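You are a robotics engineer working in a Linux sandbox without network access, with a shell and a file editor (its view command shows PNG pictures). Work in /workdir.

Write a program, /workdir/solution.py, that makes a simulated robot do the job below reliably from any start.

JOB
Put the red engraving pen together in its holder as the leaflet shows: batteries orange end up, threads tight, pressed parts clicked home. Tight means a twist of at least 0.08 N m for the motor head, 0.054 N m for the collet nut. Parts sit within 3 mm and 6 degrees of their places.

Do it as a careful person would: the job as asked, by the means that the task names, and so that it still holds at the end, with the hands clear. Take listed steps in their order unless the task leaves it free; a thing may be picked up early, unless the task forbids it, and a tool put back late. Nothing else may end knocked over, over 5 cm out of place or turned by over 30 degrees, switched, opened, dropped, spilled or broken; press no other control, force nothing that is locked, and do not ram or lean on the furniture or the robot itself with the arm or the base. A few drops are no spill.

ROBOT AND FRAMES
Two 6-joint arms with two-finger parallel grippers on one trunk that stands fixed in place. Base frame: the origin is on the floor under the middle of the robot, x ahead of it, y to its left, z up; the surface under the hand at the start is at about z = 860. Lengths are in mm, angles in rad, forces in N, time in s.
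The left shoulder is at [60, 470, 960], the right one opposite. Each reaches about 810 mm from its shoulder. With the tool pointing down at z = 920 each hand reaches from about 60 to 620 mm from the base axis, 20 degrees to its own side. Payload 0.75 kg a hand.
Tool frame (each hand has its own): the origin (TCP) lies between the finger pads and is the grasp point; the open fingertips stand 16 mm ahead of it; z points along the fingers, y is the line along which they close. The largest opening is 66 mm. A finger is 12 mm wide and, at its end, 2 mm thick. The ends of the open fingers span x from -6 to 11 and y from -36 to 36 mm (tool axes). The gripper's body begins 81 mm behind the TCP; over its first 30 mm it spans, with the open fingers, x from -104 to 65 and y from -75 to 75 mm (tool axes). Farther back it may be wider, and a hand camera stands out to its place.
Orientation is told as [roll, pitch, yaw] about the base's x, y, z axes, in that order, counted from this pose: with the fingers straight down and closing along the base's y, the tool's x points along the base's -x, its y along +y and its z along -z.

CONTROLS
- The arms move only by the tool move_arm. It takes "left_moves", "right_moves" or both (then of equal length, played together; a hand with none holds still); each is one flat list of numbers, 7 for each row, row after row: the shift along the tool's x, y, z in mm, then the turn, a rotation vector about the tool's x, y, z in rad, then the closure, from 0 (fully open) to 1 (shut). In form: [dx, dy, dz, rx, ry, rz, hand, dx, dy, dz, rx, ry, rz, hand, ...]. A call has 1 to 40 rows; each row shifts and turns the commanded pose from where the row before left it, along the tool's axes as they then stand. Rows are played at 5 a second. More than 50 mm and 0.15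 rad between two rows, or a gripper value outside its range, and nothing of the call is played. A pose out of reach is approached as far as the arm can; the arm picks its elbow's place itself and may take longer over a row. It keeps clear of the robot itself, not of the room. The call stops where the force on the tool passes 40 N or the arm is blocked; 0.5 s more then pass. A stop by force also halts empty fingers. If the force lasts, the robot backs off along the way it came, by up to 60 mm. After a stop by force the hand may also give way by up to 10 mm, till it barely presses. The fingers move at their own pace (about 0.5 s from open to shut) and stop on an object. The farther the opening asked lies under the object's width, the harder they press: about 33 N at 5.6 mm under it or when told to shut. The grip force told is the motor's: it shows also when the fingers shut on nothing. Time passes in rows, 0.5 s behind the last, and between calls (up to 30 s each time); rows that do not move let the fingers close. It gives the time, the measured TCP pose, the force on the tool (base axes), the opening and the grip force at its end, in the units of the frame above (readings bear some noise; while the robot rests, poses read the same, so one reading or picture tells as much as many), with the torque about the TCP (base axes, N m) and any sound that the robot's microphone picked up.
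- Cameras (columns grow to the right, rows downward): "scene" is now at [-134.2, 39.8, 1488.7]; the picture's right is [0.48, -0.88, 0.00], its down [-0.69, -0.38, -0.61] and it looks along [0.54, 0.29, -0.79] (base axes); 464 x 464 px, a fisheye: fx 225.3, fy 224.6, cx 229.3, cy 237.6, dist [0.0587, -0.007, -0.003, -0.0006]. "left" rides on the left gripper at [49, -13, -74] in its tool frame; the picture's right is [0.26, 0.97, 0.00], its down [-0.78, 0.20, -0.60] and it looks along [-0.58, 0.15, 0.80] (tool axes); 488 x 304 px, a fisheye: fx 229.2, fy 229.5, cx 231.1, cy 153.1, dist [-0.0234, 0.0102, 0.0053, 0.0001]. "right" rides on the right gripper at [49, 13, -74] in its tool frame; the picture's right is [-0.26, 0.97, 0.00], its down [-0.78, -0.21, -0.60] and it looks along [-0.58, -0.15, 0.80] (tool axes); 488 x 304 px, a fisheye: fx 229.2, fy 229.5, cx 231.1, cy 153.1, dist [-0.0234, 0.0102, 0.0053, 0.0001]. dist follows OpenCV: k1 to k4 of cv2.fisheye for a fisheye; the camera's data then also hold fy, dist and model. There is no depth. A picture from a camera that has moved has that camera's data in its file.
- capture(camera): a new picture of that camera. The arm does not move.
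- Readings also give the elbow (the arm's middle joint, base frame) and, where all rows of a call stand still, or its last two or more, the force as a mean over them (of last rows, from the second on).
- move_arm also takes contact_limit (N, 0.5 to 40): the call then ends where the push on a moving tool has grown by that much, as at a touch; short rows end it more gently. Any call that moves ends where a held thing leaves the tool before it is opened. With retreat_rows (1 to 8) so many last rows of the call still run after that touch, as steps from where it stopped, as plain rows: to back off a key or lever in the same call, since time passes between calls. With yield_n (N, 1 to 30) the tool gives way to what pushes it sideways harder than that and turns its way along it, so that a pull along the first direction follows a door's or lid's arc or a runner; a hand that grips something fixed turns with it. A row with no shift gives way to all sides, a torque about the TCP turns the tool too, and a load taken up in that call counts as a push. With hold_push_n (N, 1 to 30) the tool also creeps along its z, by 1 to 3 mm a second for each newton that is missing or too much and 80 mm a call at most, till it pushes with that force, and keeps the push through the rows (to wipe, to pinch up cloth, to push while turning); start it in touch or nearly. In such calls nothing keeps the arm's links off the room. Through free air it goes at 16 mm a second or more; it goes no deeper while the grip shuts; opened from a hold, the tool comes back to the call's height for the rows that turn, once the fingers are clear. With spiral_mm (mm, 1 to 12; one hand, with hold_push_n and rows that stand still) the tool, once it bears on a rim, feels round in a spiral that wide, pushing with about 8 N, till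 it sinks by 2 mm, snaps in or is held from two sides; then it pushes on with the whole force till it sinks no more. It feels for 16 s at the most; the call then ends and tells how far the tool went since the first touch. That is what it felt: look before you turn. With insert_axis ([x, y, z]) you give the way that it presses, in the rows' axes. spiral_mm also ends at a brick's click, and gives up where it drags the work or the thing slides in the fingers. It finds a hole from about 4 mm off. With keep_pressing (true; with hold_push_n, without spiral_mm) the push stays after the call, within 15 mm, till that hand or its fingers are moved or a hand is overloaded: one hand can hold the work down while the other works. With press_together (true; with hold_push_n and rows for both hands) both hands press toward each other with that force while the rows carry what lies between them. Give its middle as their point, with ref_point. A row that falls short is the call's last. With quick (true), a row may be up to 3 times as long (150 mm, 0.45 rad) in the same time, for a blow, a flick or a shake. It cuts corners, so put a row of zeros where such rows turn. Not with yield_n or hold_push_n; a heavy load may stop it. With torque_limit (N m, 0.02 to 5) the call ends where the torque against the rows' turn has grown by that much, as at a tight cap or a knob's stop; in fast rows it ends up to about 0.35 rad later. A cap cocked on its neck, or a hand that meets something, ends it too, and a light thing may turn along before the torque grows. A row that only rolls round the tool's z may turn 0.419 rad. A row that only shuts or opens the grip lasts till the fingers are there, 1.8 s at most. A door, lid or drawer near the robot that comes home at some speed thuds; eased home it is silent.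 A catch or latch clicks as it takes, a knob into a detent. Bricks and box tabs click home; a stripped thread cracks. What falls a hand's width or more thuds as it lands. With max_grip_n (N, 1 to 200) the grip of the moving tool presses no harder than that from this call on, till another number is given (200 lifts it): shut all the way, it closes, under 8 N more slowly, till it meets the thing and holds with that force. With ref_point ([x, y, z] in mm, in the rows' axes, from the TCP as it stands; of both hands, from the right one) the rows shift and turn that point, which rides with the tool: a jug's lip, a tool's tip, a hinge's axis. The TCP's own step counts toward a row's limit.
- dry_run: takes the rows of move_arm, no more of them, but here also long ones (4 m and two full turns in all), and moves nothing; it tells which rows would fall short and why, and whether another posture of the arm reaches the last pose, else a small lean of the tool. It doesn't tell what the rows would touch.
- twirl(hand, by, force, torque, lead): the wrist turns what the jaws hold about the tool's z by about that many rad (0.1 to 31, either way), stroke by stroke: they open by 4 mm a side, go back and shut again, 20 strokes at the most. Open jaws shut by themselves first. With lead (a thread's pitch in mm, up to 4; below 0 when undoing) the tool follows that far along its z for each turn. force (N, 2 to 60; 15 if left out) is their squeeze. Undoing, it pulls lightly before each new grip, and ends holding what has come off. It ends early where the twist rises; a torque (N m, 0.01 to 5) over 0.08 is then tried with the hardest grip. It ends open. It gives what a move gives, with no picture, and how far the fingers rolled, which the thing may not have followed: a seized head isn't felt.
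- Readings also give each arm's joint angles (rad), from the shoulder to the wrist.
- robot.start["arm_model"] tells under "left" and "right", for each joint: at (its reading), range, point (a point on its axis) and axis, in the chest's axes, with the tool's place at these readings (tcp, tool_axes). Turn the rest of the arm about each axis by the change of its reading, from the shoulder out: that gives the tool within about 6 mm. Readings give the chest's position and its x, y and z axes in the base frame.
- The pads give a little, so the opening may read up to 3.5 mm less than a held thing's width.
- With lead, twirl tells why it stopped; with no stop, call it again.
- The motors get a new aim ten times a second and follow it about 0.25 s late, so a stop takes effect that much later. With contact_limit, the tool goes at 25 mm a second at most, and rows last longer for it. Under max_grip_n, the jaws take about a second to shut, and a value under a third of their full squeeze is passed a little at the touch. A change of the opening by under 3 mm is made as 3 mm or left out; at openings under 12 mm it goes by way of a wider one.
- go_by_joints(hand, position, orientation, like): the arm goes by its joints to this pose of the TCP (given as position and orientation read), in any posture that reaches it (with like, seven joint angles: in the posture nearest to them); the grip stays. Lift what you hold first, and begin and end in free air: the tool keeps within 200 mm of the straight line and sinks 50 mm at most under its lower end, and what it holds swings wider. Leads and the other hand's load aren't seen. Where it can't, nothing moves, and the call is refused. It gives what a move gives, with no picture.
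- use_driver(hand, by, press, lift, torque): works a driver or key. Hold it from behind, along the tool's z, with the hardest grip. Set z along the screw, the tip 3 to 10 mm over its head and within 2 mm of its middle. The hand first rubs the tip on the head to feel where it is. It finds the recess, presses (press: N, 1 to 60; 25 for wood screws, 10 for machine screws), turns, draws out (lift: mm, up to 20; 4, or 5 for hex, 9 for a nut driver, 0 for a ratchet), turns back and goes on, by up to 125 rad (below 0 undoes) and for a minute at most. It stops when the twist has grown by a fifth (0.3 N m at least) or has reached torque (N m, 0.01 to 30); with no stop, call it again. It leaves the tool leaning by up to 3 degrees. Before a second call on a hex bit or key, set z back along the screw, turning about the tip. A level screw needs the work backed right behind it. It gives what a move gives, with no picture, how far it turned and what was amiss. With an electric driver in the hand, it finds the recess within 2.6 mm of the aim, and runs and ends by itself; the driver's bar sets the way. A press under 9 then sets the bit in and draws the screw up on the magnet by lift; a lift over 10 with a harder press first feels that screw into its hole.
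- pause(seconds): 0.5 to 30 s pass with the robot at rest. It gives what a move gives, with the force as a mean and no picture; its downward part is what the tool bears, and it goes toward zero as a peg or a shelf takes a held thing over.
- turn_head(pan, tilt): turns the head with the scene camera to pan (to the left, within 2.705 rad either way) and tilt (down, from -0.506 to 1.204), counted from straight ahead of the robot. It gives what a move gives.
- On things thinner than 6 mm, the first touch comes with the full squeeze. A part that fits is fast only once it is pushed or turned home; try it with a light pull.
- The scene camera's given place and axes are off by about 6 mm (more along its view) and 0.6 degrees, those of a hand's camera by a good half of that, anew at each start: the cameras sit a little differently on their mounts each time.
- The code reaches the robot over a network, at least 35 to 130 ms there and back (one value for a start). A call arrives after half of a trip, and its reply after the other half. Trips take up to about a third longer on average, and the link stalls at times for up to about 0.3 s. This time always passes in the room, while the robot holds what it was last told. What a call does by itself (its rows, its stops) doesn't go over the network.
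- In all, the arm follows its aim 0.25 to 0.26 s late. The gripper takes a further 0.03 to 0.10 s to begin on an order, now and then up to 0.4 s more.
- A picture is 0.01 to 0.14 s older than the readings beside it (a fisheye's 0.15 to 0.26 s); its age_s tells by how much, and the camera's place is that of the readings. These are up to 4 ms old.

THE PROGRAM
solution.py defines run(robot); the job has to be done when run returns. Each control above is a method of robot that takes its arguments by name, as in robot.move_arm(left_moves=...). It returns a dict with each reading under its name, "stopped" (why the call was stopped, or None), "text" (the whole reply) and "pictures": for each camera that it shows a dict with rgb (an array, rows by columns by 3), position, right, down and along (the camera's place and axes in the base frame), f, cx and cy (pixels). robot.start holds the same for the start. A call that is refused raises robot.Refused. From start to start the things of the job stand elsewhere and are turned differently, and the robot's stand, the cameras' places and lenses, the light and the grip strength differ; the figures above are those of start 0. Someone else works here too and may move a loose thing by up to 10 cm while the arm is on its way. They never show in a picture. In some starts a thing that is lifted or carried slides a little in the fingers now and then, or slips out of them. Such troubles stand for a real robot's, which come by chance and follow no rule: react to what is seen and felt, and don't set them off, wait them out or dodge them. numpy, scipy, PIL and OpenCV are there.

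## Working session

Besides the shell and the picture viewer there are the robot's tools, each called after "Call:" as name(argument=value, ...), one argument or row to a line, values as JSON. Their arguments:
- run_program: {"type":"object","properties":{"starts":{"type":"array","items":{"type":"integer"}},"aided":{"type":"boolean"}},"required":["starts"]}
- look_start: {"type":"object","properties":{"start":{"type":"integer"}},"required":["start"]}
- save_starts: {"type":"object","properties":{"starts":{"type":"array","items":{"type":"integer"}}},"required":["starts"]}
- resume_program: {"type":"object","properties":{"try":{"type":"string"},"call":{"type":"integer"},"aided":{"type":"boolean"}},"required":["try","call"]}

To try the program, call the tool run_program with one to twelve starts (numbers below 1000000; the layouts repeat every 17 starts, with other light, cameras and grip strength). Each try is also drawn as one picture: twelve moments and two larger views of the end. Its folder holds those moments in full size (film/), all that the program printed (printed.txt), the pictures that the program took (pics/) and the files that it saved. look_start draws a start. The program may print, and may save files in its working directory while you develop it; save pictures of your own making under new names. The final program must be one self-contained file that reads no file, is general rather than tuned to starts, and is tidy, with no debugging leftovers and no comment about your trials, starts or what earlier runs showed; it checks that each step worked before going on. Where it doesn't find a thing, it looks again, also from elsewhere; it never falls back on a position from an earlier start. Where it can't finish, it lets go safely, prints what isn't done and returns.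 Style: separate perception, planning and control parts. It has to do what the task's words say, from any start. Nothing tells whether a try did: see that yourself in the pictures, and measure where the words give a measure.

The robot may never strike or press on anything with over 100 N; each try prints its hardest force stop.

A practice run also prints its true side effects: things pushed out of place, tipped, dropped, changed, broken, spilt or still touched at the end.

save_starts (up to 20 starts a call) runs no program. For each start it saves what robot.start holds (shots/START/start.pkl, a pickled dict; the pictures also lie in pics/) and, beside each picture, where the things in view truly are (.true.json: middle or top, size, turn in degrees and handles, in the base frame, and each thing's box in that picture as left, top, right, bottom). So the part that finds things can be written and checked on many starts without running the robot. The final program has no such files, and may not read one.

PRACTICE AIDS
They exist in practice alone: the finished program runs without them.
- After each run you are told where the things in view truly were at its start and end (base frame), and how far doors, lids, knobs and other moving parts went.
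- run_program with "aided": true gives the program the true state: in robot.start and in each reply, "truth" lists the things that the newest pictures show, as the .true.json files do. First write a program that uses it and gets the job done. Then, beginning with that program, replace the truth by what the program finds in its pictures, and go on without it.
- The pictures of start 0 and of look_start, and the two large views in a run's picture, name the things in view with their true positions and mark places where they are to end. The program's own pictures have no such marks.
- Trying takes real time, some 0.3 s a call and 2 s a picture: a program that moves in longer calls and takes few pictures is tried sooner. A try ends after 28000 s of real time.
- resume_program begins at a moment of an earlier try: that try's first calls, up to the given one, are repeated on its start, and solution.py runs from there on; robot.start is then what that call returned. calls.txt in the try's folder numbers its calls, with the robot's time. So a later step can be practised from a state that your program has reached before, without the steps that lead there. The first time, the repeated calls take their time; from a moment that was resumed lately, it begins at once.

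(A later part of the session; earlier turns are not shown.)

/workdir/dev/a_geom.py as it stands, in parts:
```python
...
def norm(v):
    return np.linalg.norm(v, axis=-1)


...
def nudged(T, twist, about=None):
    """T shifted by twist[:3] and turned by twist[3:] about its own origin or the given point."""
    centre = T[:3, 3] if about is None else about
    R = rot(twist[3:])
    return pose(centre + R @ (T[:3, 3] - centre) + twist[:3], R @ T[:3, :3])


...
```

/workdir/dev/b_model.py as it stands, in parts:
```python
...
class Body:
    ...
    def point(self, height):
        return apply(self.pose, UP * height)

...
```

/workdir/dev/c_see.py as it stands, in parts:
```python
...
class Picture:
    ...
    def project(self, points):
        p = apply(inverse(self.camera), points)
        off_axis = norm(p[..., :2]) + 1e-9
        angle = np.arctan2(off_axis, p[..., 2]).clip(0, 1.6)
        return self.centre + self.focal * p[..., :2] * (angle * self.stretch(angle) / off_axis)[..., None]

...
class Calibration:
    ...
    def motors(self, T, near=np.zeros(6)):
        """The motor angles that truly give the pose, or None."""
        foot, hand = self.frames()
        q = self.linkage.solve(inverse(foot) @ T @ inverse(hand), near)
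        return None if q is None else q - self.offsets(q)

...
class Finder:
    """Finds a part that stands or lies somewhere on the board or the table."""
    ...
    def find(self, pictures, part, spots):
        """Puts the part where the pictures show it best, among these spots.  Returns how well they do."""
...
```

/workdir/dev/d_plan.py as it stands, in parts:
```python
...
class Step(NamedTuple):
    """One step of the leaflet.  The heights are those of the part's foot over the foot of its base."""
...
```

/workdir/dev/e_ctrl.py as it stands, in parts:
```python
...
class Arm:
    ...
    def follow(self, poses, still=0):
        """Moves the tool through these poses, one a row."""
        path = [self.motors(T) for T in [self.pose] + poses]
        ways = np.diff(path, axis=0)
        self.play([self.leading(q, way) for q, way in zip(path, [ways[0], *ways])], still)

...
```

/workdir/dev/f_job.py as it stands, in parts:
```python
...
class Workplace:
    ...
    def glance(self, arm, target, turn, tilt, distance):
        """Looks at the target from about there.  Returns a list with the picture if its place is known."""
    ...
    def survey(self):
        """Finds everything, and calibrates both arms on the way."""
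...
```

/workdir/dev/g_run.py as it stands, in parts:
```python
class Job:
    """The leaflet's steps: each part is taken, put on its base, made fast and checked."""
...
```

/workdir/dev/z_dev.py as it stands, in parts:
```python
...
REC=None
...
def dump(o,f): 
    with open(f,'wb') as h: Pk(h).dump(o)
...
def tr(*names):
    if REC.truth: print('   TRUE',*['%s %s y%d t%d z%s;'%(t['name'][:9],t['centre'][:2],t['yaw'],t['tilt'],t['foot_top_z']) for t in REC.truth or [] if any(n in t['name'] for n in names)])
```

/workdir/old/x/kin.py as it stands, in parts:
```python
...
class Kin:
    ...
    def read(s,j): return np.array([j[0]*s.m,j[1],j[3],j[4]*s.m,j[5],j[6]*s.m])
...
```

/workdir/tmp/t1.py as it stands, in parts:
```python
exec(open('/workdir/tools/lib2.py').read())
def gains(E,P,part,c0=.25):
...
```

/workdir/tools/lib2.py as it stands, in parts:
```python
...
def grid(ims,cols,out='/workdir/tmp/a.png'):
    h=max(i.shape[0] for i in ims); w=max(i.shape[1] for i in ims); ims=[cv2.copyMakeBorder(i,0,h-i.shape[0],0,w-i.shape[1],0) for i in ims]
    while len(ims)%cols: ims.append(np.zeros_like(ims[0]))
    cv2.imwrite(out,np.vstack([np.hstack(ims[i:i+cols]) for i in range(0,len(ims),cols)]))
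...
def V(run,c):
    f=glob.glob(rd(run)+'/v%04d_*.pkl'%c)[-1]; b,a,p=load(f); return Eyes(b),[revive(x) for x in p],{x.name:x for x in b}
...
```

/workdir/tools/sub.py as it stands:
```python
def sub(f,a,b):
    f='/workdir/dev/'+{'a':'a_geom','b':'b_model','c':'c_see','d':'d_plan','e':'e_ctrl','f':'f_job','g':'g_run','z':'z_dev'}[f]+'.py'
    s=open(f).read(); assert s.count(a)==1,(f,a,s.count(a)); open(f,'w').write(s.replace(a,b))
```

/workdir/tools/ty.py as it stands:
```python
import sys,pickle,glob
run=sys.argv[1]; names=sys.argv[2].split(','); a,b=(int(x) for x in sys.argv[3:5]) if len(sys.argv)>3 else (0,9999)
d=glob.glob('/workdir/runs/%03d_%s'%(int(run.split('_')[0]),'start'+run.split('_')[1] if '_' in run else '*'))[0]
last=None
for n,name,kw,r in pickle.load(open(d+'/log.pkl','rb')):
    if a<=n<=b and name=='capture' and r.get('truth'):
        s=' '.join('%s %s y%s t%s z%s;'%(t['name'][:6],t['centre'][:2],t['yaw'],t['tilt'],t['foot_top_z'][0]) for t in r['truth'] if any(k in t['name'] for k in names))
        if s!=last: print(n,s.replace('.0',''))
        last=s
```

View /workdir/tmp/a.png

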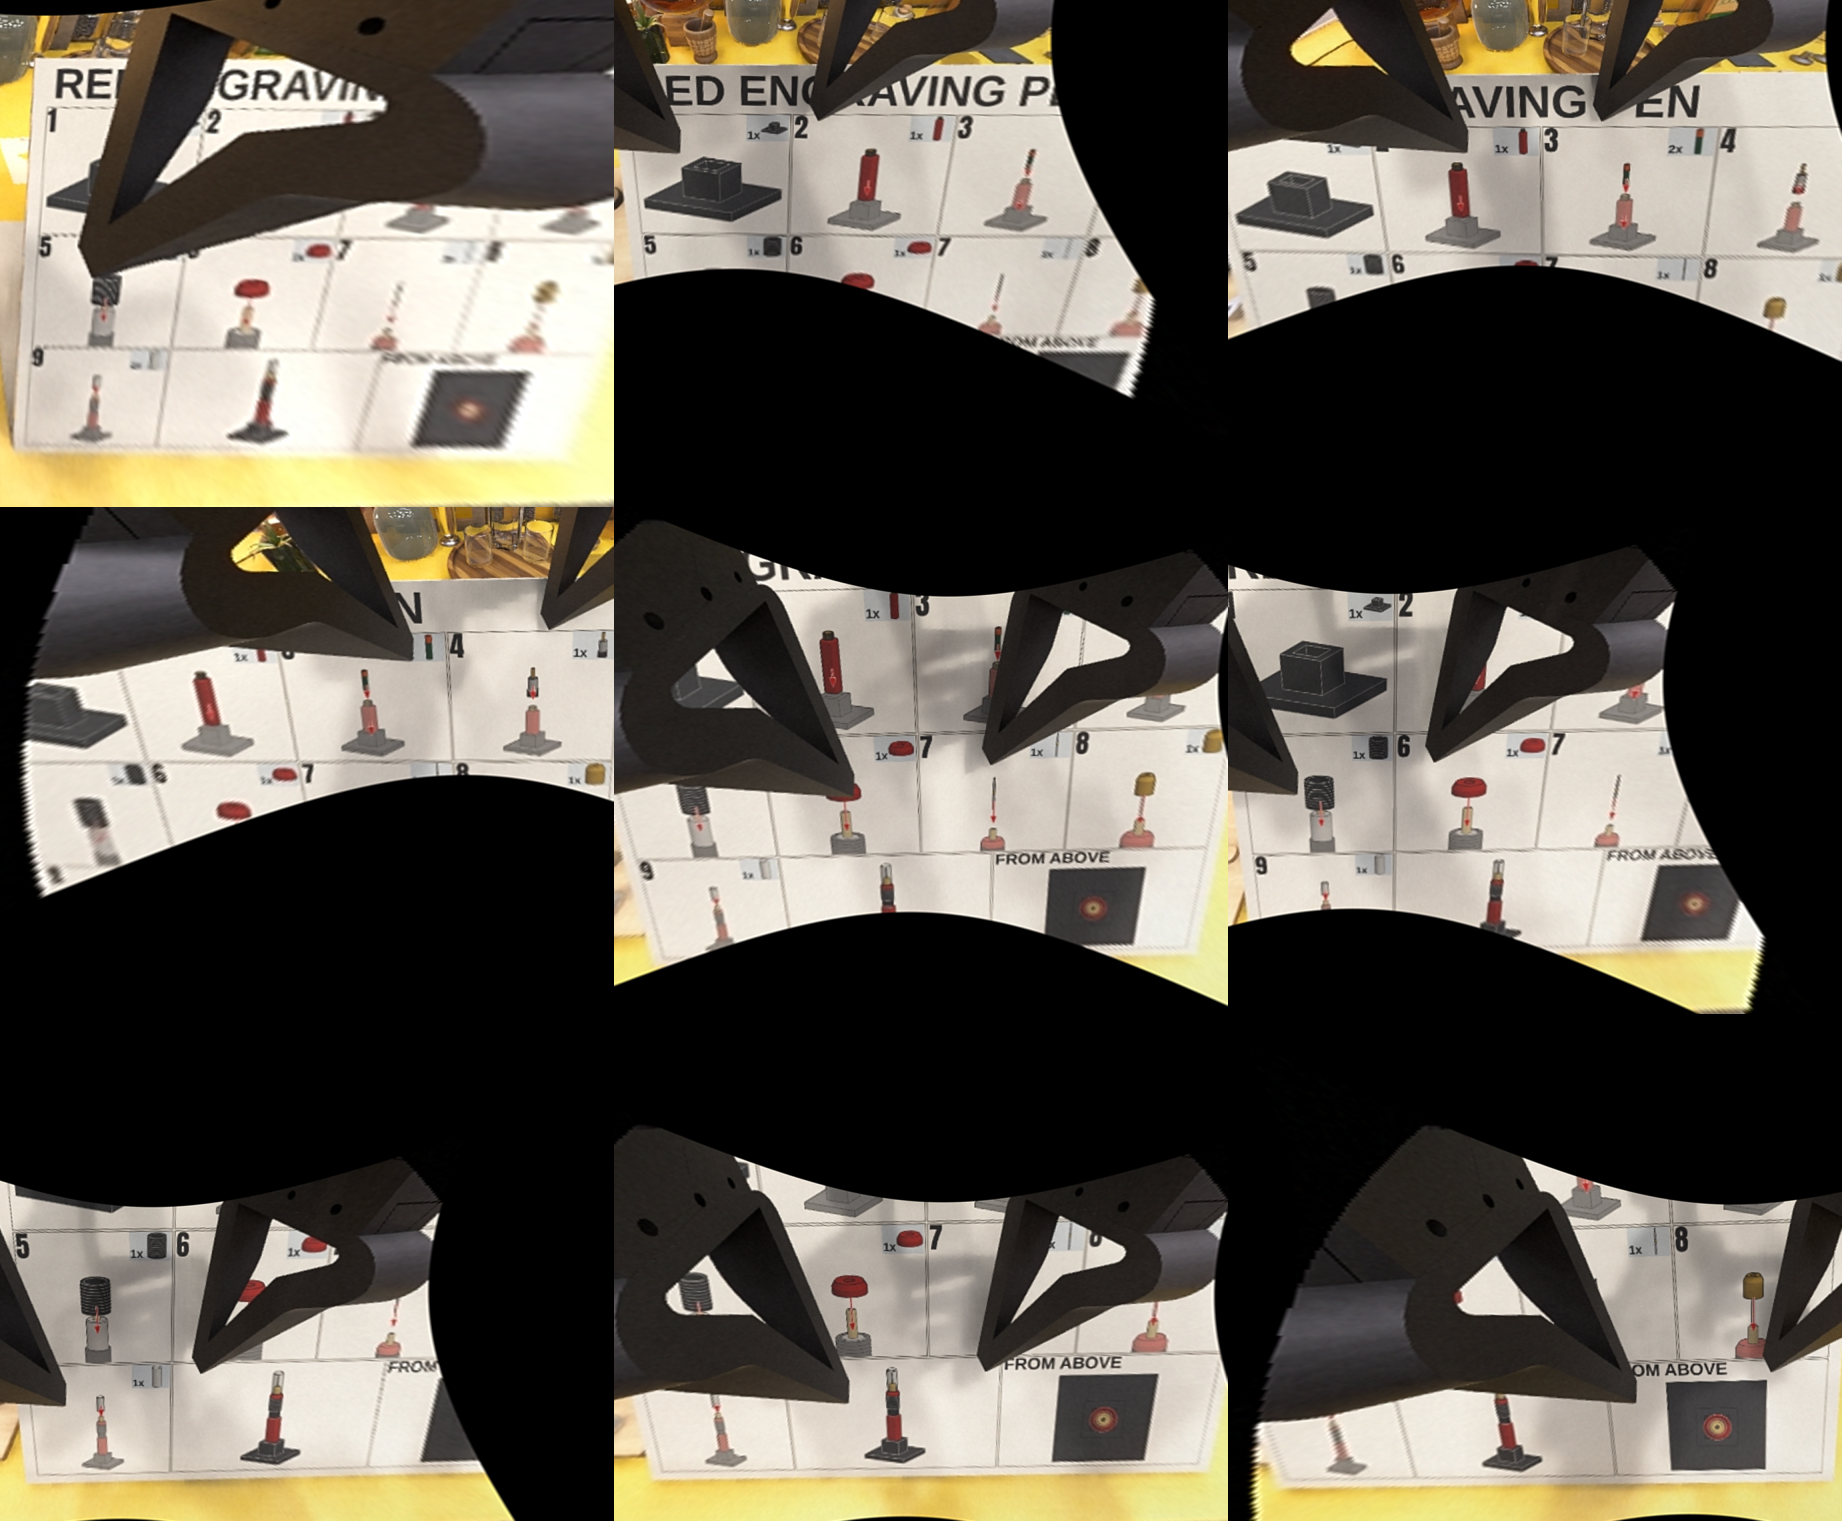

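```bash
cd /workdir && ./pr 52_59 170 | sed -n '/STEP 8/,$p' | grep -v -E 'glance|align' | head -70; python tools/ty.py 52_59 cap 750 990; sed -n '/^class Finder/,$p' dev/c_see.py
```

```text
== STEP 8 cap call 759 t=1209 real 1432
759-759 grasp right t41 h-13f part-tilt 55
763-765 look cap 0.19 r:0.35/0.19[0.2 -0.5 -0.5] mv0.5/0.4
765-765 orient keep lead 0.02->0.00 h167
766-768 sink [1. -0.8 0.5]
768-769 set_width width 18.4
769-771 look cap 0.23 r:0.34/0.23[-0.1 0.1 -0.3] mv2.4/2.4
772-772 seating t52 h48
775-778 look cap 0.22 l:0.45/0.23[-0. -0.2 0.1] r:0.23/0.21[-0.1 -0.4 -0.1] mv2.2/5.0 rel[3.4 -4.3 121.5] lean5.1
779-782 look cap 0.22 l:0.45/0.26[0. -0. 0.1] r:0.26/0.17[-0.3 -0.2 1.1] mv0.9/2.2 rel[-0.6 -2.3 100.2] lean2.8
784-787 sink [-1.1 -0.5 -5.8]
787-790 look cap 0.21 l:0.43/0.21[-0.2 0. 0.1] r:0.30/0.20[0.2 -0. 0. ] mv0.5/1.0 rel[-0.5 0.5 94.3] lean2.0
 TROUBLE 790 put_on the cap is held with its shut end down
793-795 look cap 0.19 r:0.42/0.19[-0.1 1. -0.1] mv1.9/2.4
796-802 sink [-0.3 -0.6 -4.3]
806-806 grasp right t37 h-58f part-tilt 55
811-813 look cap 0.13 r:0.37/0.13[-0.4 -0.7 -0.4] mv2.8/0.7
 TROUBLE 813 approach the cap is not where it was
825-825 find cap 0.21 edge 0.17 rel[-72.9 -41.8 19. ] t90 h-60 cpu7
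829-829 find cap 0.22 edge 0.19 rel[-68.7 -42.8 16.4] t94 h-54
829-829 orient keep lead 0.00->0.07 h-56
829-829 grasp right t38 h125f part-tilt 55
833-835 look cap 0.15 r:0.34/0.15[-0.5 1.6 -0.4] mv2.2/0.7
835-835 orient keep lead 0.07->0.07 h-59
838-839 sink [-0.6 -0.1 -0.5]
839-840 set_width width 17.8
840-842 look cap 0.24 r:0.38/0.24[-0.2 0.1 0.1] mv0.3/1.0
843-843 seating t54 h38
846-849 look cap 0.20 l:0.38/0.14[0.2 -0.8 -0.3] r:0.23/0.24[-0.7 -0.6 -0.3] mv0.6/0.7 rel[1.5 -1.7 127.7] lean0.9
850-853 look cap 0.24 l:0.40/0.21[0.1 0.1 0.4] r:0.31/0.26[-0. -0.3 -0.3] mv0.2/0.8 rel[-0.9 0.4 100.8] lean1.3
861-864 sink [-0.2 -0.6 -6.3]
864-867 look cap 0.25 l:0.39/0.23[-0.2 0.1 0.2] r:0.35/0.26[0. -0.1 -0.1] mv0.3/0.3 rel[-0.7 -0.9 94.9] lean0.6
 TROUBLE 867 put_on the cap is held with its shut end down
870-872 look cap 0.25 r:0.42/0.25[0.2 0.4 -1.1] mv2.5/0.2
873-878 sink [-0.1 -0.2 -2.8]
882-882 grasp right t5 h127 part-tilt 95
887-889 look cap 0.04 r:0.25/0.04[-1.1 0.6 -0.5] mv1.4/1.8
 TROUBLE 889 approach the cap is not where it was
902-902 find cap 0.16 edge 0.11 rel[-59.5 60.5 19. ] t90 h-168 cpu8
906-906 find cap 0.23 edge 0.22 rel[-52.2 60.4 17.3] t90 h10
906-906 orient SWAP lead 0.00->0.01 h-171
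906-906 grasp left t36 h9f part-tilt 55
910-912 look cap 0.19 l:0.39/0.19[-0.5 0. -0.1] mv1.4/1.5
912-912 orient keep lead 0.01->0.01 h-172
913-917 sink [1.2 -1. 2.6]
917-918 set_width width 17.8
918-920 look cap 0.22 l:0.40/0.22[-0. 0.4 0.3] mv2.8/4.2
921-921 seating t50 h-51
 REFUSED 922 go_by_joints it found no way there; nothing moved
925-928 look cap 0.17 l:0.22/0.24[-0.7 1.2 -0. ] r:0.36/0.09[2.4 -0.5 0.8] mv3.6/2.8 rel[-5.1 -5. 123.4] lean3.0
929-932 look cap 0.19 l:0.30/0.26[0.5 0.6 2.4] r:0.36/0.09[-0.2 0.1 -0. ] mv1.6/1.6 rel[-0.7 -1.7 102.2] lean2.0
940-943 sink [0.1 0.1 0. ]
943-968 sink [0.4 -0.1 -1.5]
968-969 press 6 [-0.5 0.1 -1.4]
 ![970 move_arm] heard: snap
969-970 press 12 [0.7 0.2 -0.6]
974-977 look cap 0.23 l:0.26/0.30[0.1 -0.2 -0.4] r:0.33/0.18[-0.2 0.3 -0.1] mv0.6/0.3 rel[0.1 -0. 53.3] lean0.3
 TRUE clear gua [457.0, -61.0] y58 t0 z[1020.0, 1066.0]; assembly [456.0, -61.0] y-93 t0 z[869.0, 911.0];
END calls 979 t=1546 real 1742
 
754 clear  [325, -193] y-140 t77 z857;
771 clear  [326, -193] y-130 t78 z857;
777 clear  [454, -62] y-158 t172 z1087;
781 clear  [455, -59] y-156 t176 z1065;
789 clear  [458, -60] y-157 t180 z1060;
795 clear  [364, -98] y29 t89 z909;
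813 clear  [362, -99] y31 t90 z867;
842 clear  [362, -100] y30 t90 z868;
848 clear  [453, -62] y-143 t178 z1092;
852 clear  [456, -60] y-143 t179 z1065;
866 clear  [456, -60] y-144 t179 z1060;
872 clear  [364, -97] y39 t90 z914;
889 clear  [380, -1] y-81 t90 z865;
920 clear  [381, 1] y-80 t89 z868;
927 clear  [453, -56] y59 t3 z1093;
931 clear  [455, -60] y57 t1 z1069;
932 clear  [455, -60] y57 t1 z1070;
976 clear  [457, -61] y58 t0 z1020;
class Finder:
    """Finds a part that stands or lies somewhere on the board or the table."""

    def __init__(self, eyes, board):
        self.eyes, self.board = eyes, board

    def balance(self, picture):
        """Takes the board's colour in the picture as the measure for shades."""
        points = apply(self.board.pose, level_grid((0, 0, BOARD_TOP + .5), 80, 170, 10))
        seen = picture.sees(points, self.eyes.others())
        picture.wood = np.median(picture.sample(picture.project(points[seen] if seen.any() else points)), 0)

    def grounded(self, spots):
        """The spots, set on whatever flat top lies there."""
        heights = np.full(len(spots), TABLE_Z)
        for body in self.eyes.bodies:
            local = apply(inverse(body.pose), spots)[:, :2]
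            for box in body.shapes[:2] if not isinstance(body, Part) else ():
                over = ((local > box.low[:2]) & (local < box.high[:2])).all(1)
                heights[over] = heights[over].clip(body.point(box.high[2])[2])
        return np.c_[spots[:, :2], heights]

    def likeness(self, views, part, middles, axis):
        """How much more the views show the part's shades on it than around it, were its middle at these points."""
        total = count = 0
        for picture, seen in views:
            aside, on, around = unit(np.cross(axis, picture.eye - middles))[:, None], [], []
            for height, shade in part.shades.items():
                centres = (middles + axis * (height - part.length / 2))[:, None]
                on.append(picture.has_shade(centres + aside * part.radius * [[-.4], [0], [.4]], shade))
                around.append(picture.has_shade(centres + aside * (part.radius + 5) * [[-1], [1]], shade))
            ends = middles[:, None] + np.outer((-1, 1), axis) * (part.length / 2 + part.radius + 4)
            around.append(picture.has_shade(ends, part.shade))
            total = total + seen * (np.hstack(on).mean(1) - 1.5 * np.hstack(around).mean(1))
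            count = count + seen
        return total / (count + .7)

    def views(self, pictures, part, middles):
        return [(picture, picture.sees(middles, self.eyes.others(part))) for picture in pictures]

    def candidates(self, pictures, part, spots):
        """The few poses at these spots that suit the part's shades best."""
        others, found = [body for body in self.eyes.bodies if body is not part], []
        for height, attitudes in part.stances():
            middles = spots + UP * height
            views = self.views(pictures, part, middles)
            votes = sum(seen * (picture.has_shade(middles, part.shade) - .5) for picture, seen in views)
            keep = (votes > 0) & (np.min([body.distance(middles) for body in others], 0) > .4 * min(height, part.radius))
            views = [(picture, seen[keep]) for picture, seen in views]
            scores = np.max([self.likeness(views, part, middles[keep], T[:3, 2]) for T in attitudes[::2]], 0)
            likely = spots[keep][scores > scores.max(initial=.6) - .4]
            found += [(self.merit(pictures, part, T, edges), T) for edges, T in self.eyes.scan(pictures, [part], attitudes, likely, 20)]
        return [T for _, T in sorted(found, key=lambda option: -option[0])[:5]]

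    def merit(self, pictures, part, T, edges):
        middle = apply(T, [UP * part.length / 2])
        return (edges + .1) * self.likeness(self.views(pictures, part, middle), part, middle, T[:3, 2])[0]

    @staticmethod
    def doubt(part):
        return spread_about(pose(UP * part.length / 2, part.pose[:3, :3].T), (2, 2, 1.5), (3, 3, 8))

    def find(self, pictures, part, spots):
        """Puts the part where the pictures show it best, among these spots.  Returns how well they do."""
        results = [(0., part.pose)]
        for start in self.candidates(pictures, part, self.grounded(spots)):
            part.put(start, None)
            views = self.views(pictures, part, part.middle[None])
            useful = sorted((picture for picture, seen in views if seen[0]), key=lambda picture: norm(picture.eye - start[:3, 3]))[:4]
            self.eyes.refine(useful, part, self.doubt(part))
            results.append((self.merit(pictures, part, part.pose, self.eyes.score(useful, [part])), part.pose))
        score, part.place = max(results, key=lambda result: result[0])
        return score

    def orient(self, pictures, part):
        """Weighs whether the part's ends are the other way round, and turns its model if so.  Returns whether it did."""
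        fits = []
        for part.place in (part.place, part.reversed(part.place)):
            self.eyes.refine(pictures, part, self.doubt(part) / 4)
            fits.append((self.eyes.score(pictures, [part]), part.place))
        lead = part.lead + (fits[0][0] - fits[1][0]) * len(pictures)
        part.place, part.lead = fits[int(lead < 0)][1], abs(lead)
        return lead < 0


def locate_camera_on_hand(picture):
    """The camera's true pose in the tool frame, from the outlines of the open fingers, and the share of them found."""
    rows = [(apply(jaw, start + np.subtract(end, start) * ((np.arange(n) + 1) / (n + 1))[:, None]),
             np.tile(jaw[:3, :3] @ unit(np.subtract(end, start)), (n, 1)), np.full(n, least))
            for jaw in Gripper.jaws(picture.width) for start, end, n, least in Gripper.OUTLINE]
    points, tangents, least = (np.concatenate(column) for column in zip(*rows))
    picture, given = copy.copy(picture), picture.mount
    picture.base = np.eye(4)
    shifts = np.array(list(itertools.product(np.arange(-11, 11.1), np.arange(-7, 7.1), np.arange(-13, 13.1))))
    pixels, normals, usable = picture.trace(points - shifts[:, None], tangents)
    picture.mount = shifted(given, shifts[(picture.agreement(pixels, normals, 1.5) * usable).sum(1).argmax()])
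    information = np.linalg.inv(spread(5, .25))
    for reach in Eyes.FAR[2:]:
        pixels, normals, usable = picture.trace(points, tangents)
        offsets, contrast = picture.find_edges(pixels, normals, reach)
        pull = picture.sensitivity(points, pixels, normals)
        J = -np.hstack([pull, np.cross(points - picture.eye, pull)])
        weighted = J.T * usable * (contrast > least) / (1 + (offsets / (.25 * reach)) ** 2) / .5 ** 2
        step = np.linalg.solve(information + weighted @ J,
                               information @ twist_between(picture.mount, given) + weighted @ offsets)
        picture.mount = nudged(picture.mount, step)
    return picture.mount, ((contrast > least) & (np.abs(offsets) < .7))[usable & (least > 2)].mean()


def level_grid(centre, half_x, half_y, pitch):
    """Spots on a level rectangle."""
    x, y = np.meshgrid(np.arange(-half_x, half_x + .1, pitch), np.arange(-half_y, half_y + .1, pitch))
    return np.c_[x.ravel(), y.ravel(), 0 * x.ravel()] + centre


def settle_on_table(picture, bodies, candidates):
    """Fits the first of the bodies from each candidate pose and leaves it at the best.  Returns the score there."""
    eyes, results = Eyes(bodies), [(0., bodies[0].place)]
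    for _, bodies[0].place in candidates[:5]:
        eyes.fit([picture], {bodies[0]: (spread((10, 10, .01), (.01, .01, 5)), bodies[0].place)}, (2, 1.5, 1.5))
        results.append((eyes.score([picture]), bodies[0].place))
    score, bodies[0].place = max(results, key=lambda result: result[0])
    return score


def find_board(picture, board, holder):
    """Finds the parts board in a picture from the head, by its edges around the dark holder."""
    spots = level_grid((430, 0, TABLE_Z), 230, 350, 4)
    ring = np.array([rot_z(a)[:, 0] for a in np.arange(12) * np.pi / 6])
    inner, outer = (picture.sample(picture.project(spots[:, None] + ring * r + UP * 20)).max(-1) for r in (28, 72))
    spots = spots[np.median(inner, 1) < .6 * np.quantile(outer, .3, axis=1)]
    attitudes = [pose(R=rot_z(yaw * DEG)) @ pose(-holder.place[:3, 3] * [1, 1, 0]) for yaw in range(-180, 180, 5)]
    candidates = Eyes([]).scan([picture], [board, holder], attitudes, spots, 80, 1.)
    return settle_on_table(picture, [board, holder], candidates)


def find_leaflet(picture, leaflet):
    """Finds the leaflet, which faces the robot: a white printed sheet with the coloured table before and beside it."""
    spots = level_grid((430, 0, TABLE_Z), 230, 700, 5)
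    foot, top = LEAFLET[0].corners[[0, 2]] * [1, 0, 1]
    sheet = np.vstack([level_grid(point, 0, 180, 60) for point in np.linspace(foot, top, 12)[1::2]])
    table = np.vstack([level_grid(foot - (15, 0, 0), 0, 180, 60), level_grid(foot + (15, 230, 0), 15, 0, 15)])
    sheet, table = (picture.project(spots[:, None] + points) for points in (sheet, table))
    printed = picture.sample(sheet, picture.tensor(3.))[..., ::2].sum(-1) > .15
    merit = (printed * picture.paleness(sheet).clip(0) + 2 * picture.paleness(sheet).clip(None, 0)).mean(1)
    merit -= .5 * picture.paleness(table).mean(1)
    attitudes = [pose(R=rot_z(yaw * DEG)) for yaw in np.arange(-30, 31, 2.5)]
    candidates = Eyes([]).scan([picture], [leaflet], attitudes, spots[merit >= merit.max() - .25], 30, 1.)
    return settle_on_table(picture, [leaflet], candidates)
```

```bash
cd /workdir && cat > tools/capv.py <<'E'
"""capv.py RUN CALLS : raw crops about the cap"""
exec(open('/workdir/tools/lib2.py').read())
def capcrop(p,cap,size=300,span=1.9):
    u=p.project(cap.middle); d=norm(p.eye-cap.middle); half=229/d*46*span/2; sc=size/2/half
    M=np.float32([[sc,0,size/2-u[0]*sc],[0,sc,size/2-u[1]*sc]]); im=cv2.warpAffine(np.ascontiguousarray(p.rgb[:,:,::-1]),M,(size,size),flags=cv2.INTER_CUBIC)
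    t=(p.project(cap.point(58))-u)*sc+size/2; cv2.circle(im,tuple(int(x) for x in t),3,(255,0,255),-1)
    return np.ascontiguousarray(im[::-1,::-1])
if __name__=='__main__':
    ims=[]
    for c in sys.argv[2].split(','):
        E,P,B=V(sys.argv[1],int(c))
        for p in P: im=capcrop(p,B['cap']); cv2.putText(im,c,(4,14),0,.5,(0,255,255)); ims.append(im)
    grid(ims,6)
E
ls runs/052_start59/v0[789]*.pkl | sed 's/.*v0//' | tr '\n' ' '; python tools/capv.py 52_59 765,771,778,782,795,813,827,829,835,842,849,853,912,920,928
```

```text
700_coll.pkl 706_coll.pkl 712_coll.pkl 718_coll.pkl 724_coll.pkl 730_coll.pkl 736_coll.pkl 742_coll.pkl 748_coll.pkl 754_coll.pkl 759_coll.pkl 765_cap.pkl 771_cap.pkl 778_cap.pkl 782_cap.pkl 790_cap.pkl 795_cap.pkl 813_cap.pkl 818_glance.pkl 820_glance.pkl 823_glance.pkl 825_glance.pkl 827_glance.pkl 829_glance.pkl 835_cap.pkl 842_cap.pkl 849_cap.pkl 853_cap.pkl 867_cap.pkl 872_cap.pkl 889_cap.pkl 895_glance.pkl 897_glance.pkl 900_glance.pkl 902_glance.pkl 904_glance.pkl 906_glance.pkl 912_cap.pkl 920_cap.pkl 928_cap.pkl 932_cap.pkl 977_cap.pkl 
```

View /workdir/tmp/a.png

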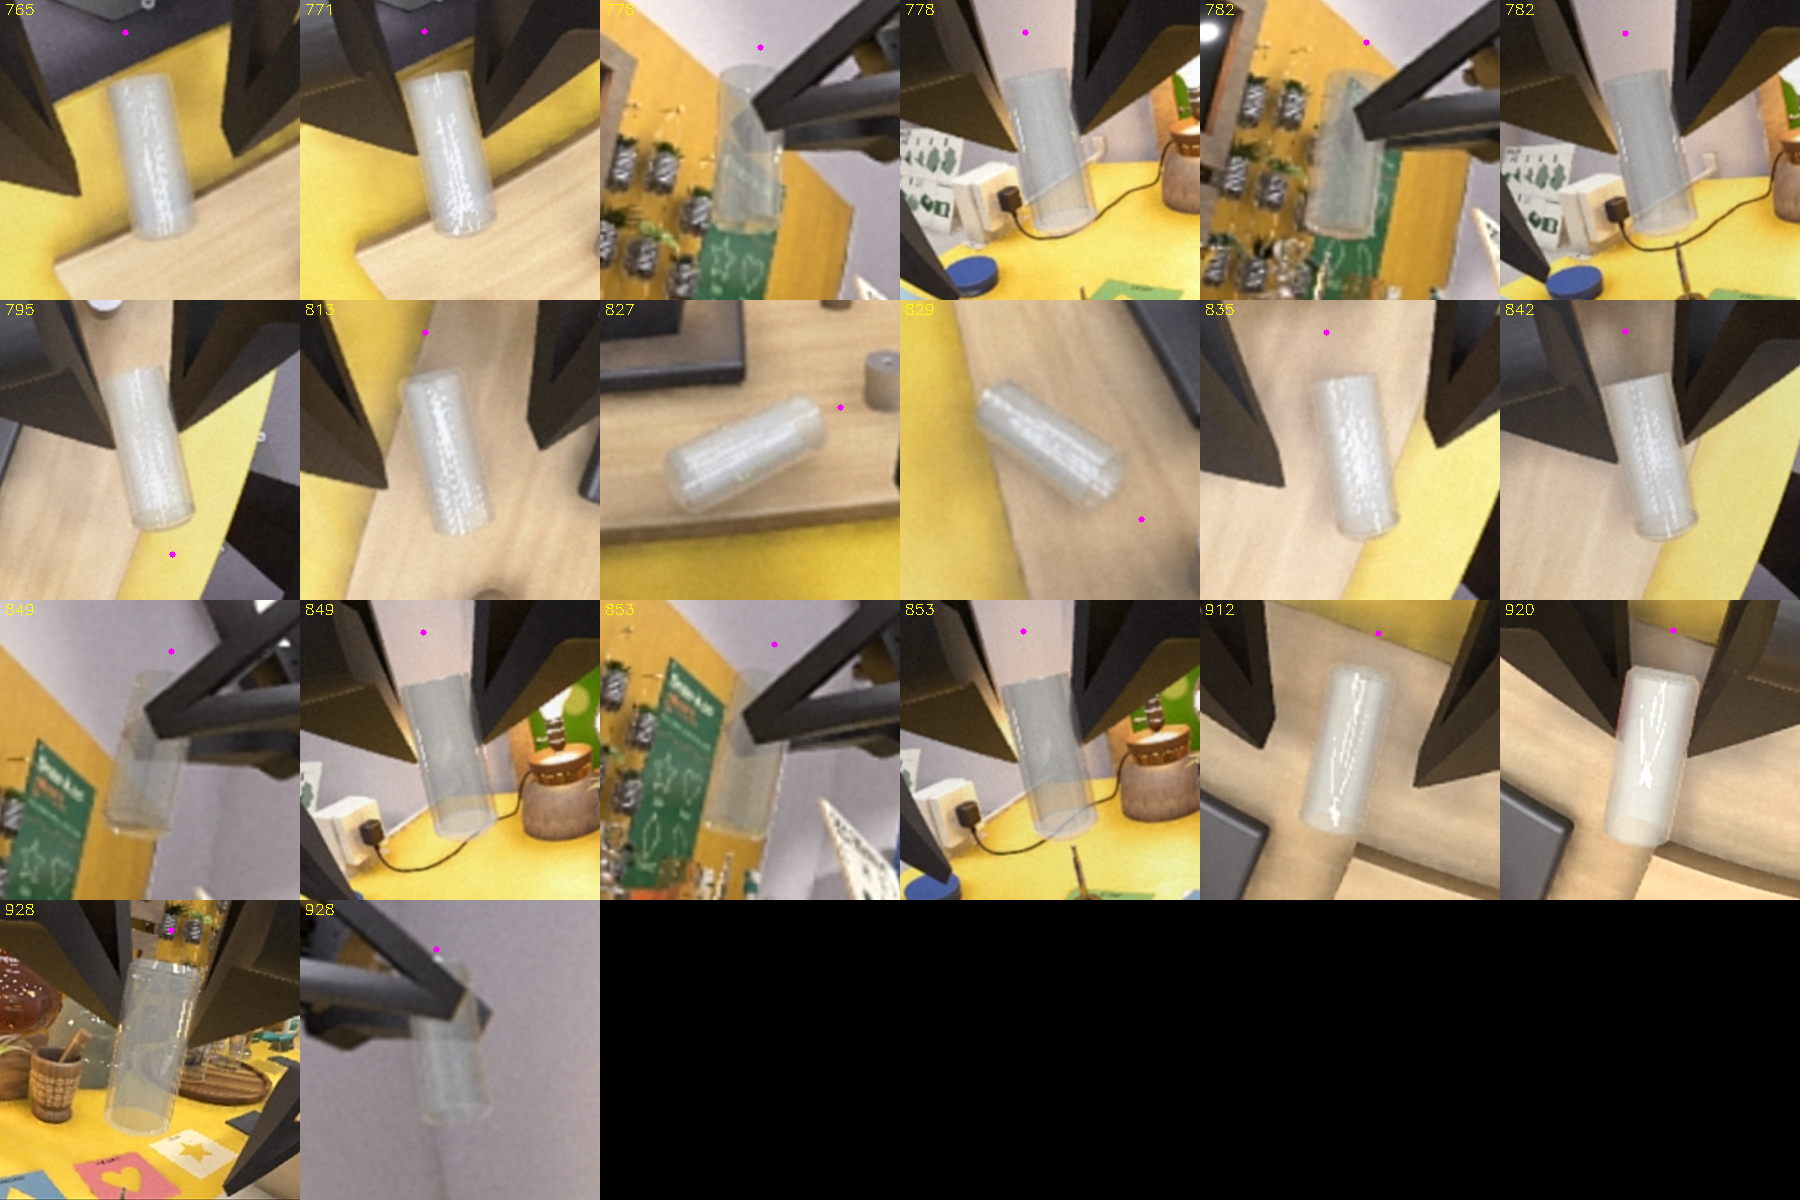

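```bash
cd /workdir && for d in runs/04[3-9]_* runs/05*; do echo -n "$(basename $d):$(grep -c orient $d/printed.txt 2>/dev/null)/$(ls $d/v*_cap.pkl 2>/dev/null | wc -l) "; done; echo; sed -n '1,/^class Calibration/p' dev/c_see.py; cat dev/x31.py
```

```text
043_start21:0/0 043_start22:0/0 043_start23:0/0 043_start24:0/0 043_start25:0/0 043_start26:0/0 043_start34:0/0 043_start36:0/0 044_start27:0/0 044_start28:0/0 044_start29:0/0 044_start30:0/0 044_start31:0/0 044_start32:0/0 044_start33:0/0 045_start38:0/0 045_start55:0/0 046_start38:0/0 047_start38:0/0 048_start38:0/0 049_start38:0/4 050_start51:3/7 050_start59:1/0 051_start59:1/0 051_start60:1/0 052_start52:2/5 052_start53:2/5 052_start59:6/19 052_start60:1/0 
# ======================================================================================================
# Perception
# ======================================================================================================

def camera_pose(data):
    axes = np.array([data['right'], data['down'], data['along']]).T
    return pose(data['position'], Rotation.from_matrix(axes).as_matrix())


def spread(shift, turn):
    """Covariance of a twist from standard deviations in mm and degrees."""
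    return np.diag(np.r_[np.ones(3) * shift, np.ones(3) * turn * DEG] ** 2)


def spread_about(frame, shift, turn):
    """The same for a twist along the axes of a frame and about its origin, as seen by what the frame lies in."""
    M = lever(-frame[:3, 3]) @ both(frame[:3, :3])
    return M @ spread(shift, turn) @ M.T


class Picture:
    """A fisheye picture.  The camera sits at `mount` on `base`, which is known within `doubt`.

    `arm` is the arm that bears the camera, and `blockers` are the other hand's solids with their poses.
    """
    RIM = 246

    def __init__(self, data, base, mount, doubt, arm=None, blockers=()):
        self.focal, self.centre = np.array([data['f'], data['fy']]), np.array([data['cx'], data['cy']])
        self.dist = np.array(data['dist'])
        self.rgb = np.asarray(data['rgb'])
        self.image = cv2.GaussianBlur(self.rgb.astype('f4'), (0, 0), .7)
        self.base, self.mount, self.doubt, self.arm = base, mount, doubt, arm
        self.width, self.blockers = arm.width if arm else None, blockers
        self.tensors, self.wood = {}, None

    @property
    def camera(self):
        return self.base @ self.mount

    @property
    def eye(self):
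        return self.camera[:3, 3]

    def stretch(self, angle):
        return 1 + np.polyval(np.r_[self.dist[::-1], 0], angle * angle)

    def project(self, points):
        p = apply(inverse(self.camera), points)
        off_axis = norm(p[..., :2]) + 1e-9
        angle = np.arctan2(off_axis, p[..., 2]).clip(0, 1.6)
        return self.centre + self.focal * p[..., :2] * (angle * self.stretch(angle) / off_axis)[..., None]

    def ray(self, pixels):
        p = (pixels - self.centre) / self.focal
        angle = radius = norm(p)
        for _ in range(8):
            angle = radius / self.stretch(angle)
        return np.concatenate([unit(p) * np.sin(angle)[..., None], np.cos(angle)[..., None]], -1) @ self.camera[:3, :3].T

    def inside(self, pixels):
        return ((pixels > 3).all(-1) & (pixels < np.array(self.rgb.shape[1::-1]) - 4).all(-1)
                & (norm(pixels - self.centre) < self.RIM))

    def sees(self, points, bodies, hands=True):
        """Which points are in the picture, and hidden neither by the bodies nor by the hands."""
        solids = [(shape, body.pose, -.3) for body in bodies for shape in body.shapes]
        if hands and self.arm:
            solids += [(shape, T, .6) for shape, T in self.arm.gripper.solids(self.base, self.width, False)]
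            solids += [(shape, T, 1.5) for shape, T in self.blockers]
        seen = self.inside(self.project(points))
        for shape, T, grow in solids:
            back = inverse(T)
            seen[seen] = ~shape.hides(apply(back, points[seen]), apply(back, self.eye), grow)
        return seen

    def trace(self, points, tangents):
        """Pixels of points on edges, the edges' normals there, and which of them are of use."""
        pixels = self.project(points)
        along = self.project(points + .1 * tangents) - pixels
        usable = self.inside(pixels) & (norm(along) * norm(points - self.eye) > .025 * self.focal[0])
        return pixels, unit(along)[..., ::-1] * [1, -1], usable

    def sample(self, pixels, image=None):
        image = self.image if image is None else image
        flat = pixels.reshape(-1, 2).astype('f4')
        grid = np.pad(flat, ((0, 1000 - len(flat) % 1000), (0, 0))).reshape(-1, 1000, 2)
        values = cv2.remap(image, grid, None, cv2.INTER_LINEAR, borderMode=cv2.BORDER_REPLICATE)
        return values.reshape(-1, *image.shape[2:])[:len(flat)].reshape(*pixels.shape[:-1], *image.shape[2:])

    def paleness(self, pixels):
        """1 where the picture is white or light grey, -1 where it is coloured, 0 where it is dark."""
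        colours = self.sample(pixels)
        low, high = colours.min(-1), colours.max(-1)
        return (high > .5 * np.quantile(self.image, .9)) * ((low > .65 * high) * 1. - (low < .5 * high))

    def shades(self, points):
        log = np.log((self.sample(self.project(points)) + 10) / (self.wood + 10))
        return np.stack([log[..., 1], log[..., 0] - log[..., 1], log[..., 2] - log[..., 1]], -1)

    def has_shade(self, points, shade):
        """Whether the points look more like that shade than like the board or the table."""
        shades = self.shades(points)
        wanted, *grounds = (norm((shades - other) / (.25, .1, .15)) for other in (shade, WOOD, YELLOW))
        return wanted < np.min(grounds, 0).clip(None, 3)

    def tensor(self, blur):
        """The direction of the edge at each pixel, near full strength for all but faint edges."""
        if blur not in self.tensors:
            gx, gy = cv2.Sobel(self.image, cv2.CV_32F, 1, 0) / 8, cv2.Sobel(self.image, cv2.CV_32F, 0, 1) / 8
            tensor = np.dstack([(gx * gx).sum(2), (gx * gy).sum(2), (gy * gy).sum(2)])
            tensor /= (np.sqrt(tensor[..., 0] + tensor[..., 2]) + 4)[..., None] ** 2
            self.tensors[blur] = cv2.GaussianBlur(tensor, (0, 0), blur)
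        return self.tensors[blur]

    def agreement(self, pixels, normals, blur):
        """Near 1 where the picture has an edge with that normal, near 0 or below elsewhere."""
        a, b = normals[..., 0], normals[..., 1]
        weights = np.stack([a * a - b * b / 2, 3 * a * b, b * b - a * a / 2], -1)
        return (self.sample(pixels, self.tensor(blur)) * weights).sum(-1)

    def find_edges(self, pixels, normals, reach):
        """How far along each normal the likeliest edge lies, and its contrast."""
        steps = np.arange(-reach - 1.5, reach + 1.6, .5)
        lines = pixels[:, None] + steps[:, None] * normals[:, None]
        sideways = (normals[:, ::-1] * [1, -1])[:, None]
        profile = sum(self.sample(lines + k * sideways) for k in (-1, 0, 1)) / 3
        slope = norm(profile[:, 2:] - profile[:, :-2])
        before, here, after = slope[:, :-2], slope[:, 1:-1], slope[:, 2:]
        merit = ((here >= before) & (here > after)) * np.sqrt(here) * np.exp(-(steps[2:-2] / reach) ** 2)
        best = np.arange(len(pixels)), merit.argmax(1)
        fine = .25 * (before - after)[best] / (before - 2 * here + after)[best].clip(None, -1e-6)
        found = merit[best] > 0
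        return np.where(found, steps[2:-2][best[1]] + fine, 0), here[best] * found

    def sensitivity(self, points, pixels, normals):
        """How many pixels each point moves along its normal for a mm along each axis."""
        return np.stack([((self.project(points + 1e-3 * e) - pixels) * normals).sum(1) for e in np.eye(3)], 1) * 1e3


class Calibration:
def main(robot):
    J=Job(robot); W=J.place; insp=Workplace.inspect; find=Finder.find; last={}
    def find2(F,pics,part,spots): last[part.name]=pics; return find(F,pics,part,spots)
    Finder.find=find2
    W.survey(); dump((J,last),'close.pkl'); dump((J,REC.n),'ck_0.pkl')
```

```bash
cd /workdir && PYTHONPATH=tools python - <<'E'
from sub import sub
sub('e','''    def motors(self, T):
        q = self.calibration.motors(nudged(T, self.bias), self.q)
''','''    def motors(self, T, near=None):
        q = self.calibration.motors(nudged(T, self.bias), self.q if near is None else near)
''')
sub('e','''        path = [self.motors(T) for T in [self.pose] + poses]
''','''        path = [self.motors(self.pose)]
        for T in poses:
            path.append(self.motors(T, path[-1]))
''')
sub('d',"Step('burr', 'motor head', 'slide', 66, [66], 55.6, 55.6, .3, 27, 20, 1.)","Step('burr', 'motor head', 'snap', 66, [66], 55.6, 54.7, .3, 27, 20, 1.)")
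E
for r in 50_51 52_52 52_53 52_60 51_59 51_60; do echo $r; ./pr $r | grep -E 'orient|find cap|TROUBLE.*cap' | head -8; done
```

```text
50_51
29-29 find cap 0.20 edge 0.13 rel[-88.7 -134.2 19. ] t90 h12 cpu10
33-33 find cap 0.25 edge 0.24 rel[-86.5 -134. 17.9] t90 h8
33-33 orient SWAP lead 0.00->0.01 h-173
636-636 orient SWAP lead 0.01->0.02 h8
 TROUBLE 636 approach the cap lies the other way round
645-645 orient keep lead 0.02->0.07 h8
 TROUBLE 686 snap the cap does not click home
 TROUBLE 706 approach the cap is not where it was
52_52
30-30 find cap 0.16 edge 0.20 rel[-113.6 -215.8 10. ] t90 h-108 cpu18
34-34 find cap 0.28 edge 0.32 rel[-113.8 -215.3 9.4] t90 h-103
34-34 orient keep lead 0.00->0.08 h-102
648-648 orient keep lead 0.08->0.11 h-102
52_53
29-29 find cap 0.26 edge 0.24 rel[-122.3 -140.1 10. ] t90 h108 cpu14
33-33 find cap 0.29 edge 0.30 rel[-121.5 -143.2 10.3] t91 h-72
33-33 orient keep lead 0.00->0.04 h-72
681-681 orient keep lead 0.04->0.10 h-74
52_60
28-28 find cap 0.21 edge 0.15 rel[-80.4 -146.6 19. ] t90 h180 cpu13
33-33 find cap 0.19 edge 0.18 rel[-80.4 -147.3 19. ] t89 h177
33-33 orient SWAP lead 0.00->0.05 h-4
51_59
28-28 find cap 0.16 edge 0.15 rel[-111.2 -134. 10. ] t90 h156 cpu14
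32-32 find cap 0.24 edge 0.22 rel[-112.9 -131.6 13.4] t94 h169
32-32 orient keep lead 0.00->0.02 h166
51_60
28-28 find cap 0.22 edge 0.15 rel[-80.4 -146.6 19. ] t90 h180 cpu12
33-33 find cap 0.20 edge 0.19 rel[-80.2 -147.4 18.6] t89 h177
33-33 orient SWAP lead 0.00->0.03 h-5
```

```bash
cd /workdir && cat > dev/x33.py <<'E'
def main(robot):
    J=Job(robot); W=J.place; find=Finder.find; seen=[]
    def find2(F,pics,part,spots): seen.append((part.name,list(pics))); return find(F,pics,part,spots)
    Finder.find=find2
    try: W.survey()
    except Trouble as e: print('LOST',e)
    dump((J,REC.n),'ck_0.pkl'); cap=W.things['cap']; more=[]
    for turn,tilt in ((-70,5),(-10,5),(70,5)): more+=W.glance(W.arms[1],cap.middle,turn,tilt,135)
    dump((J,seen,more,[t for t in REC.truth if 'cap' in t['name']]),'close.pkl'); tr('cap')
E
./mk x33
```

```text
(no output)
```

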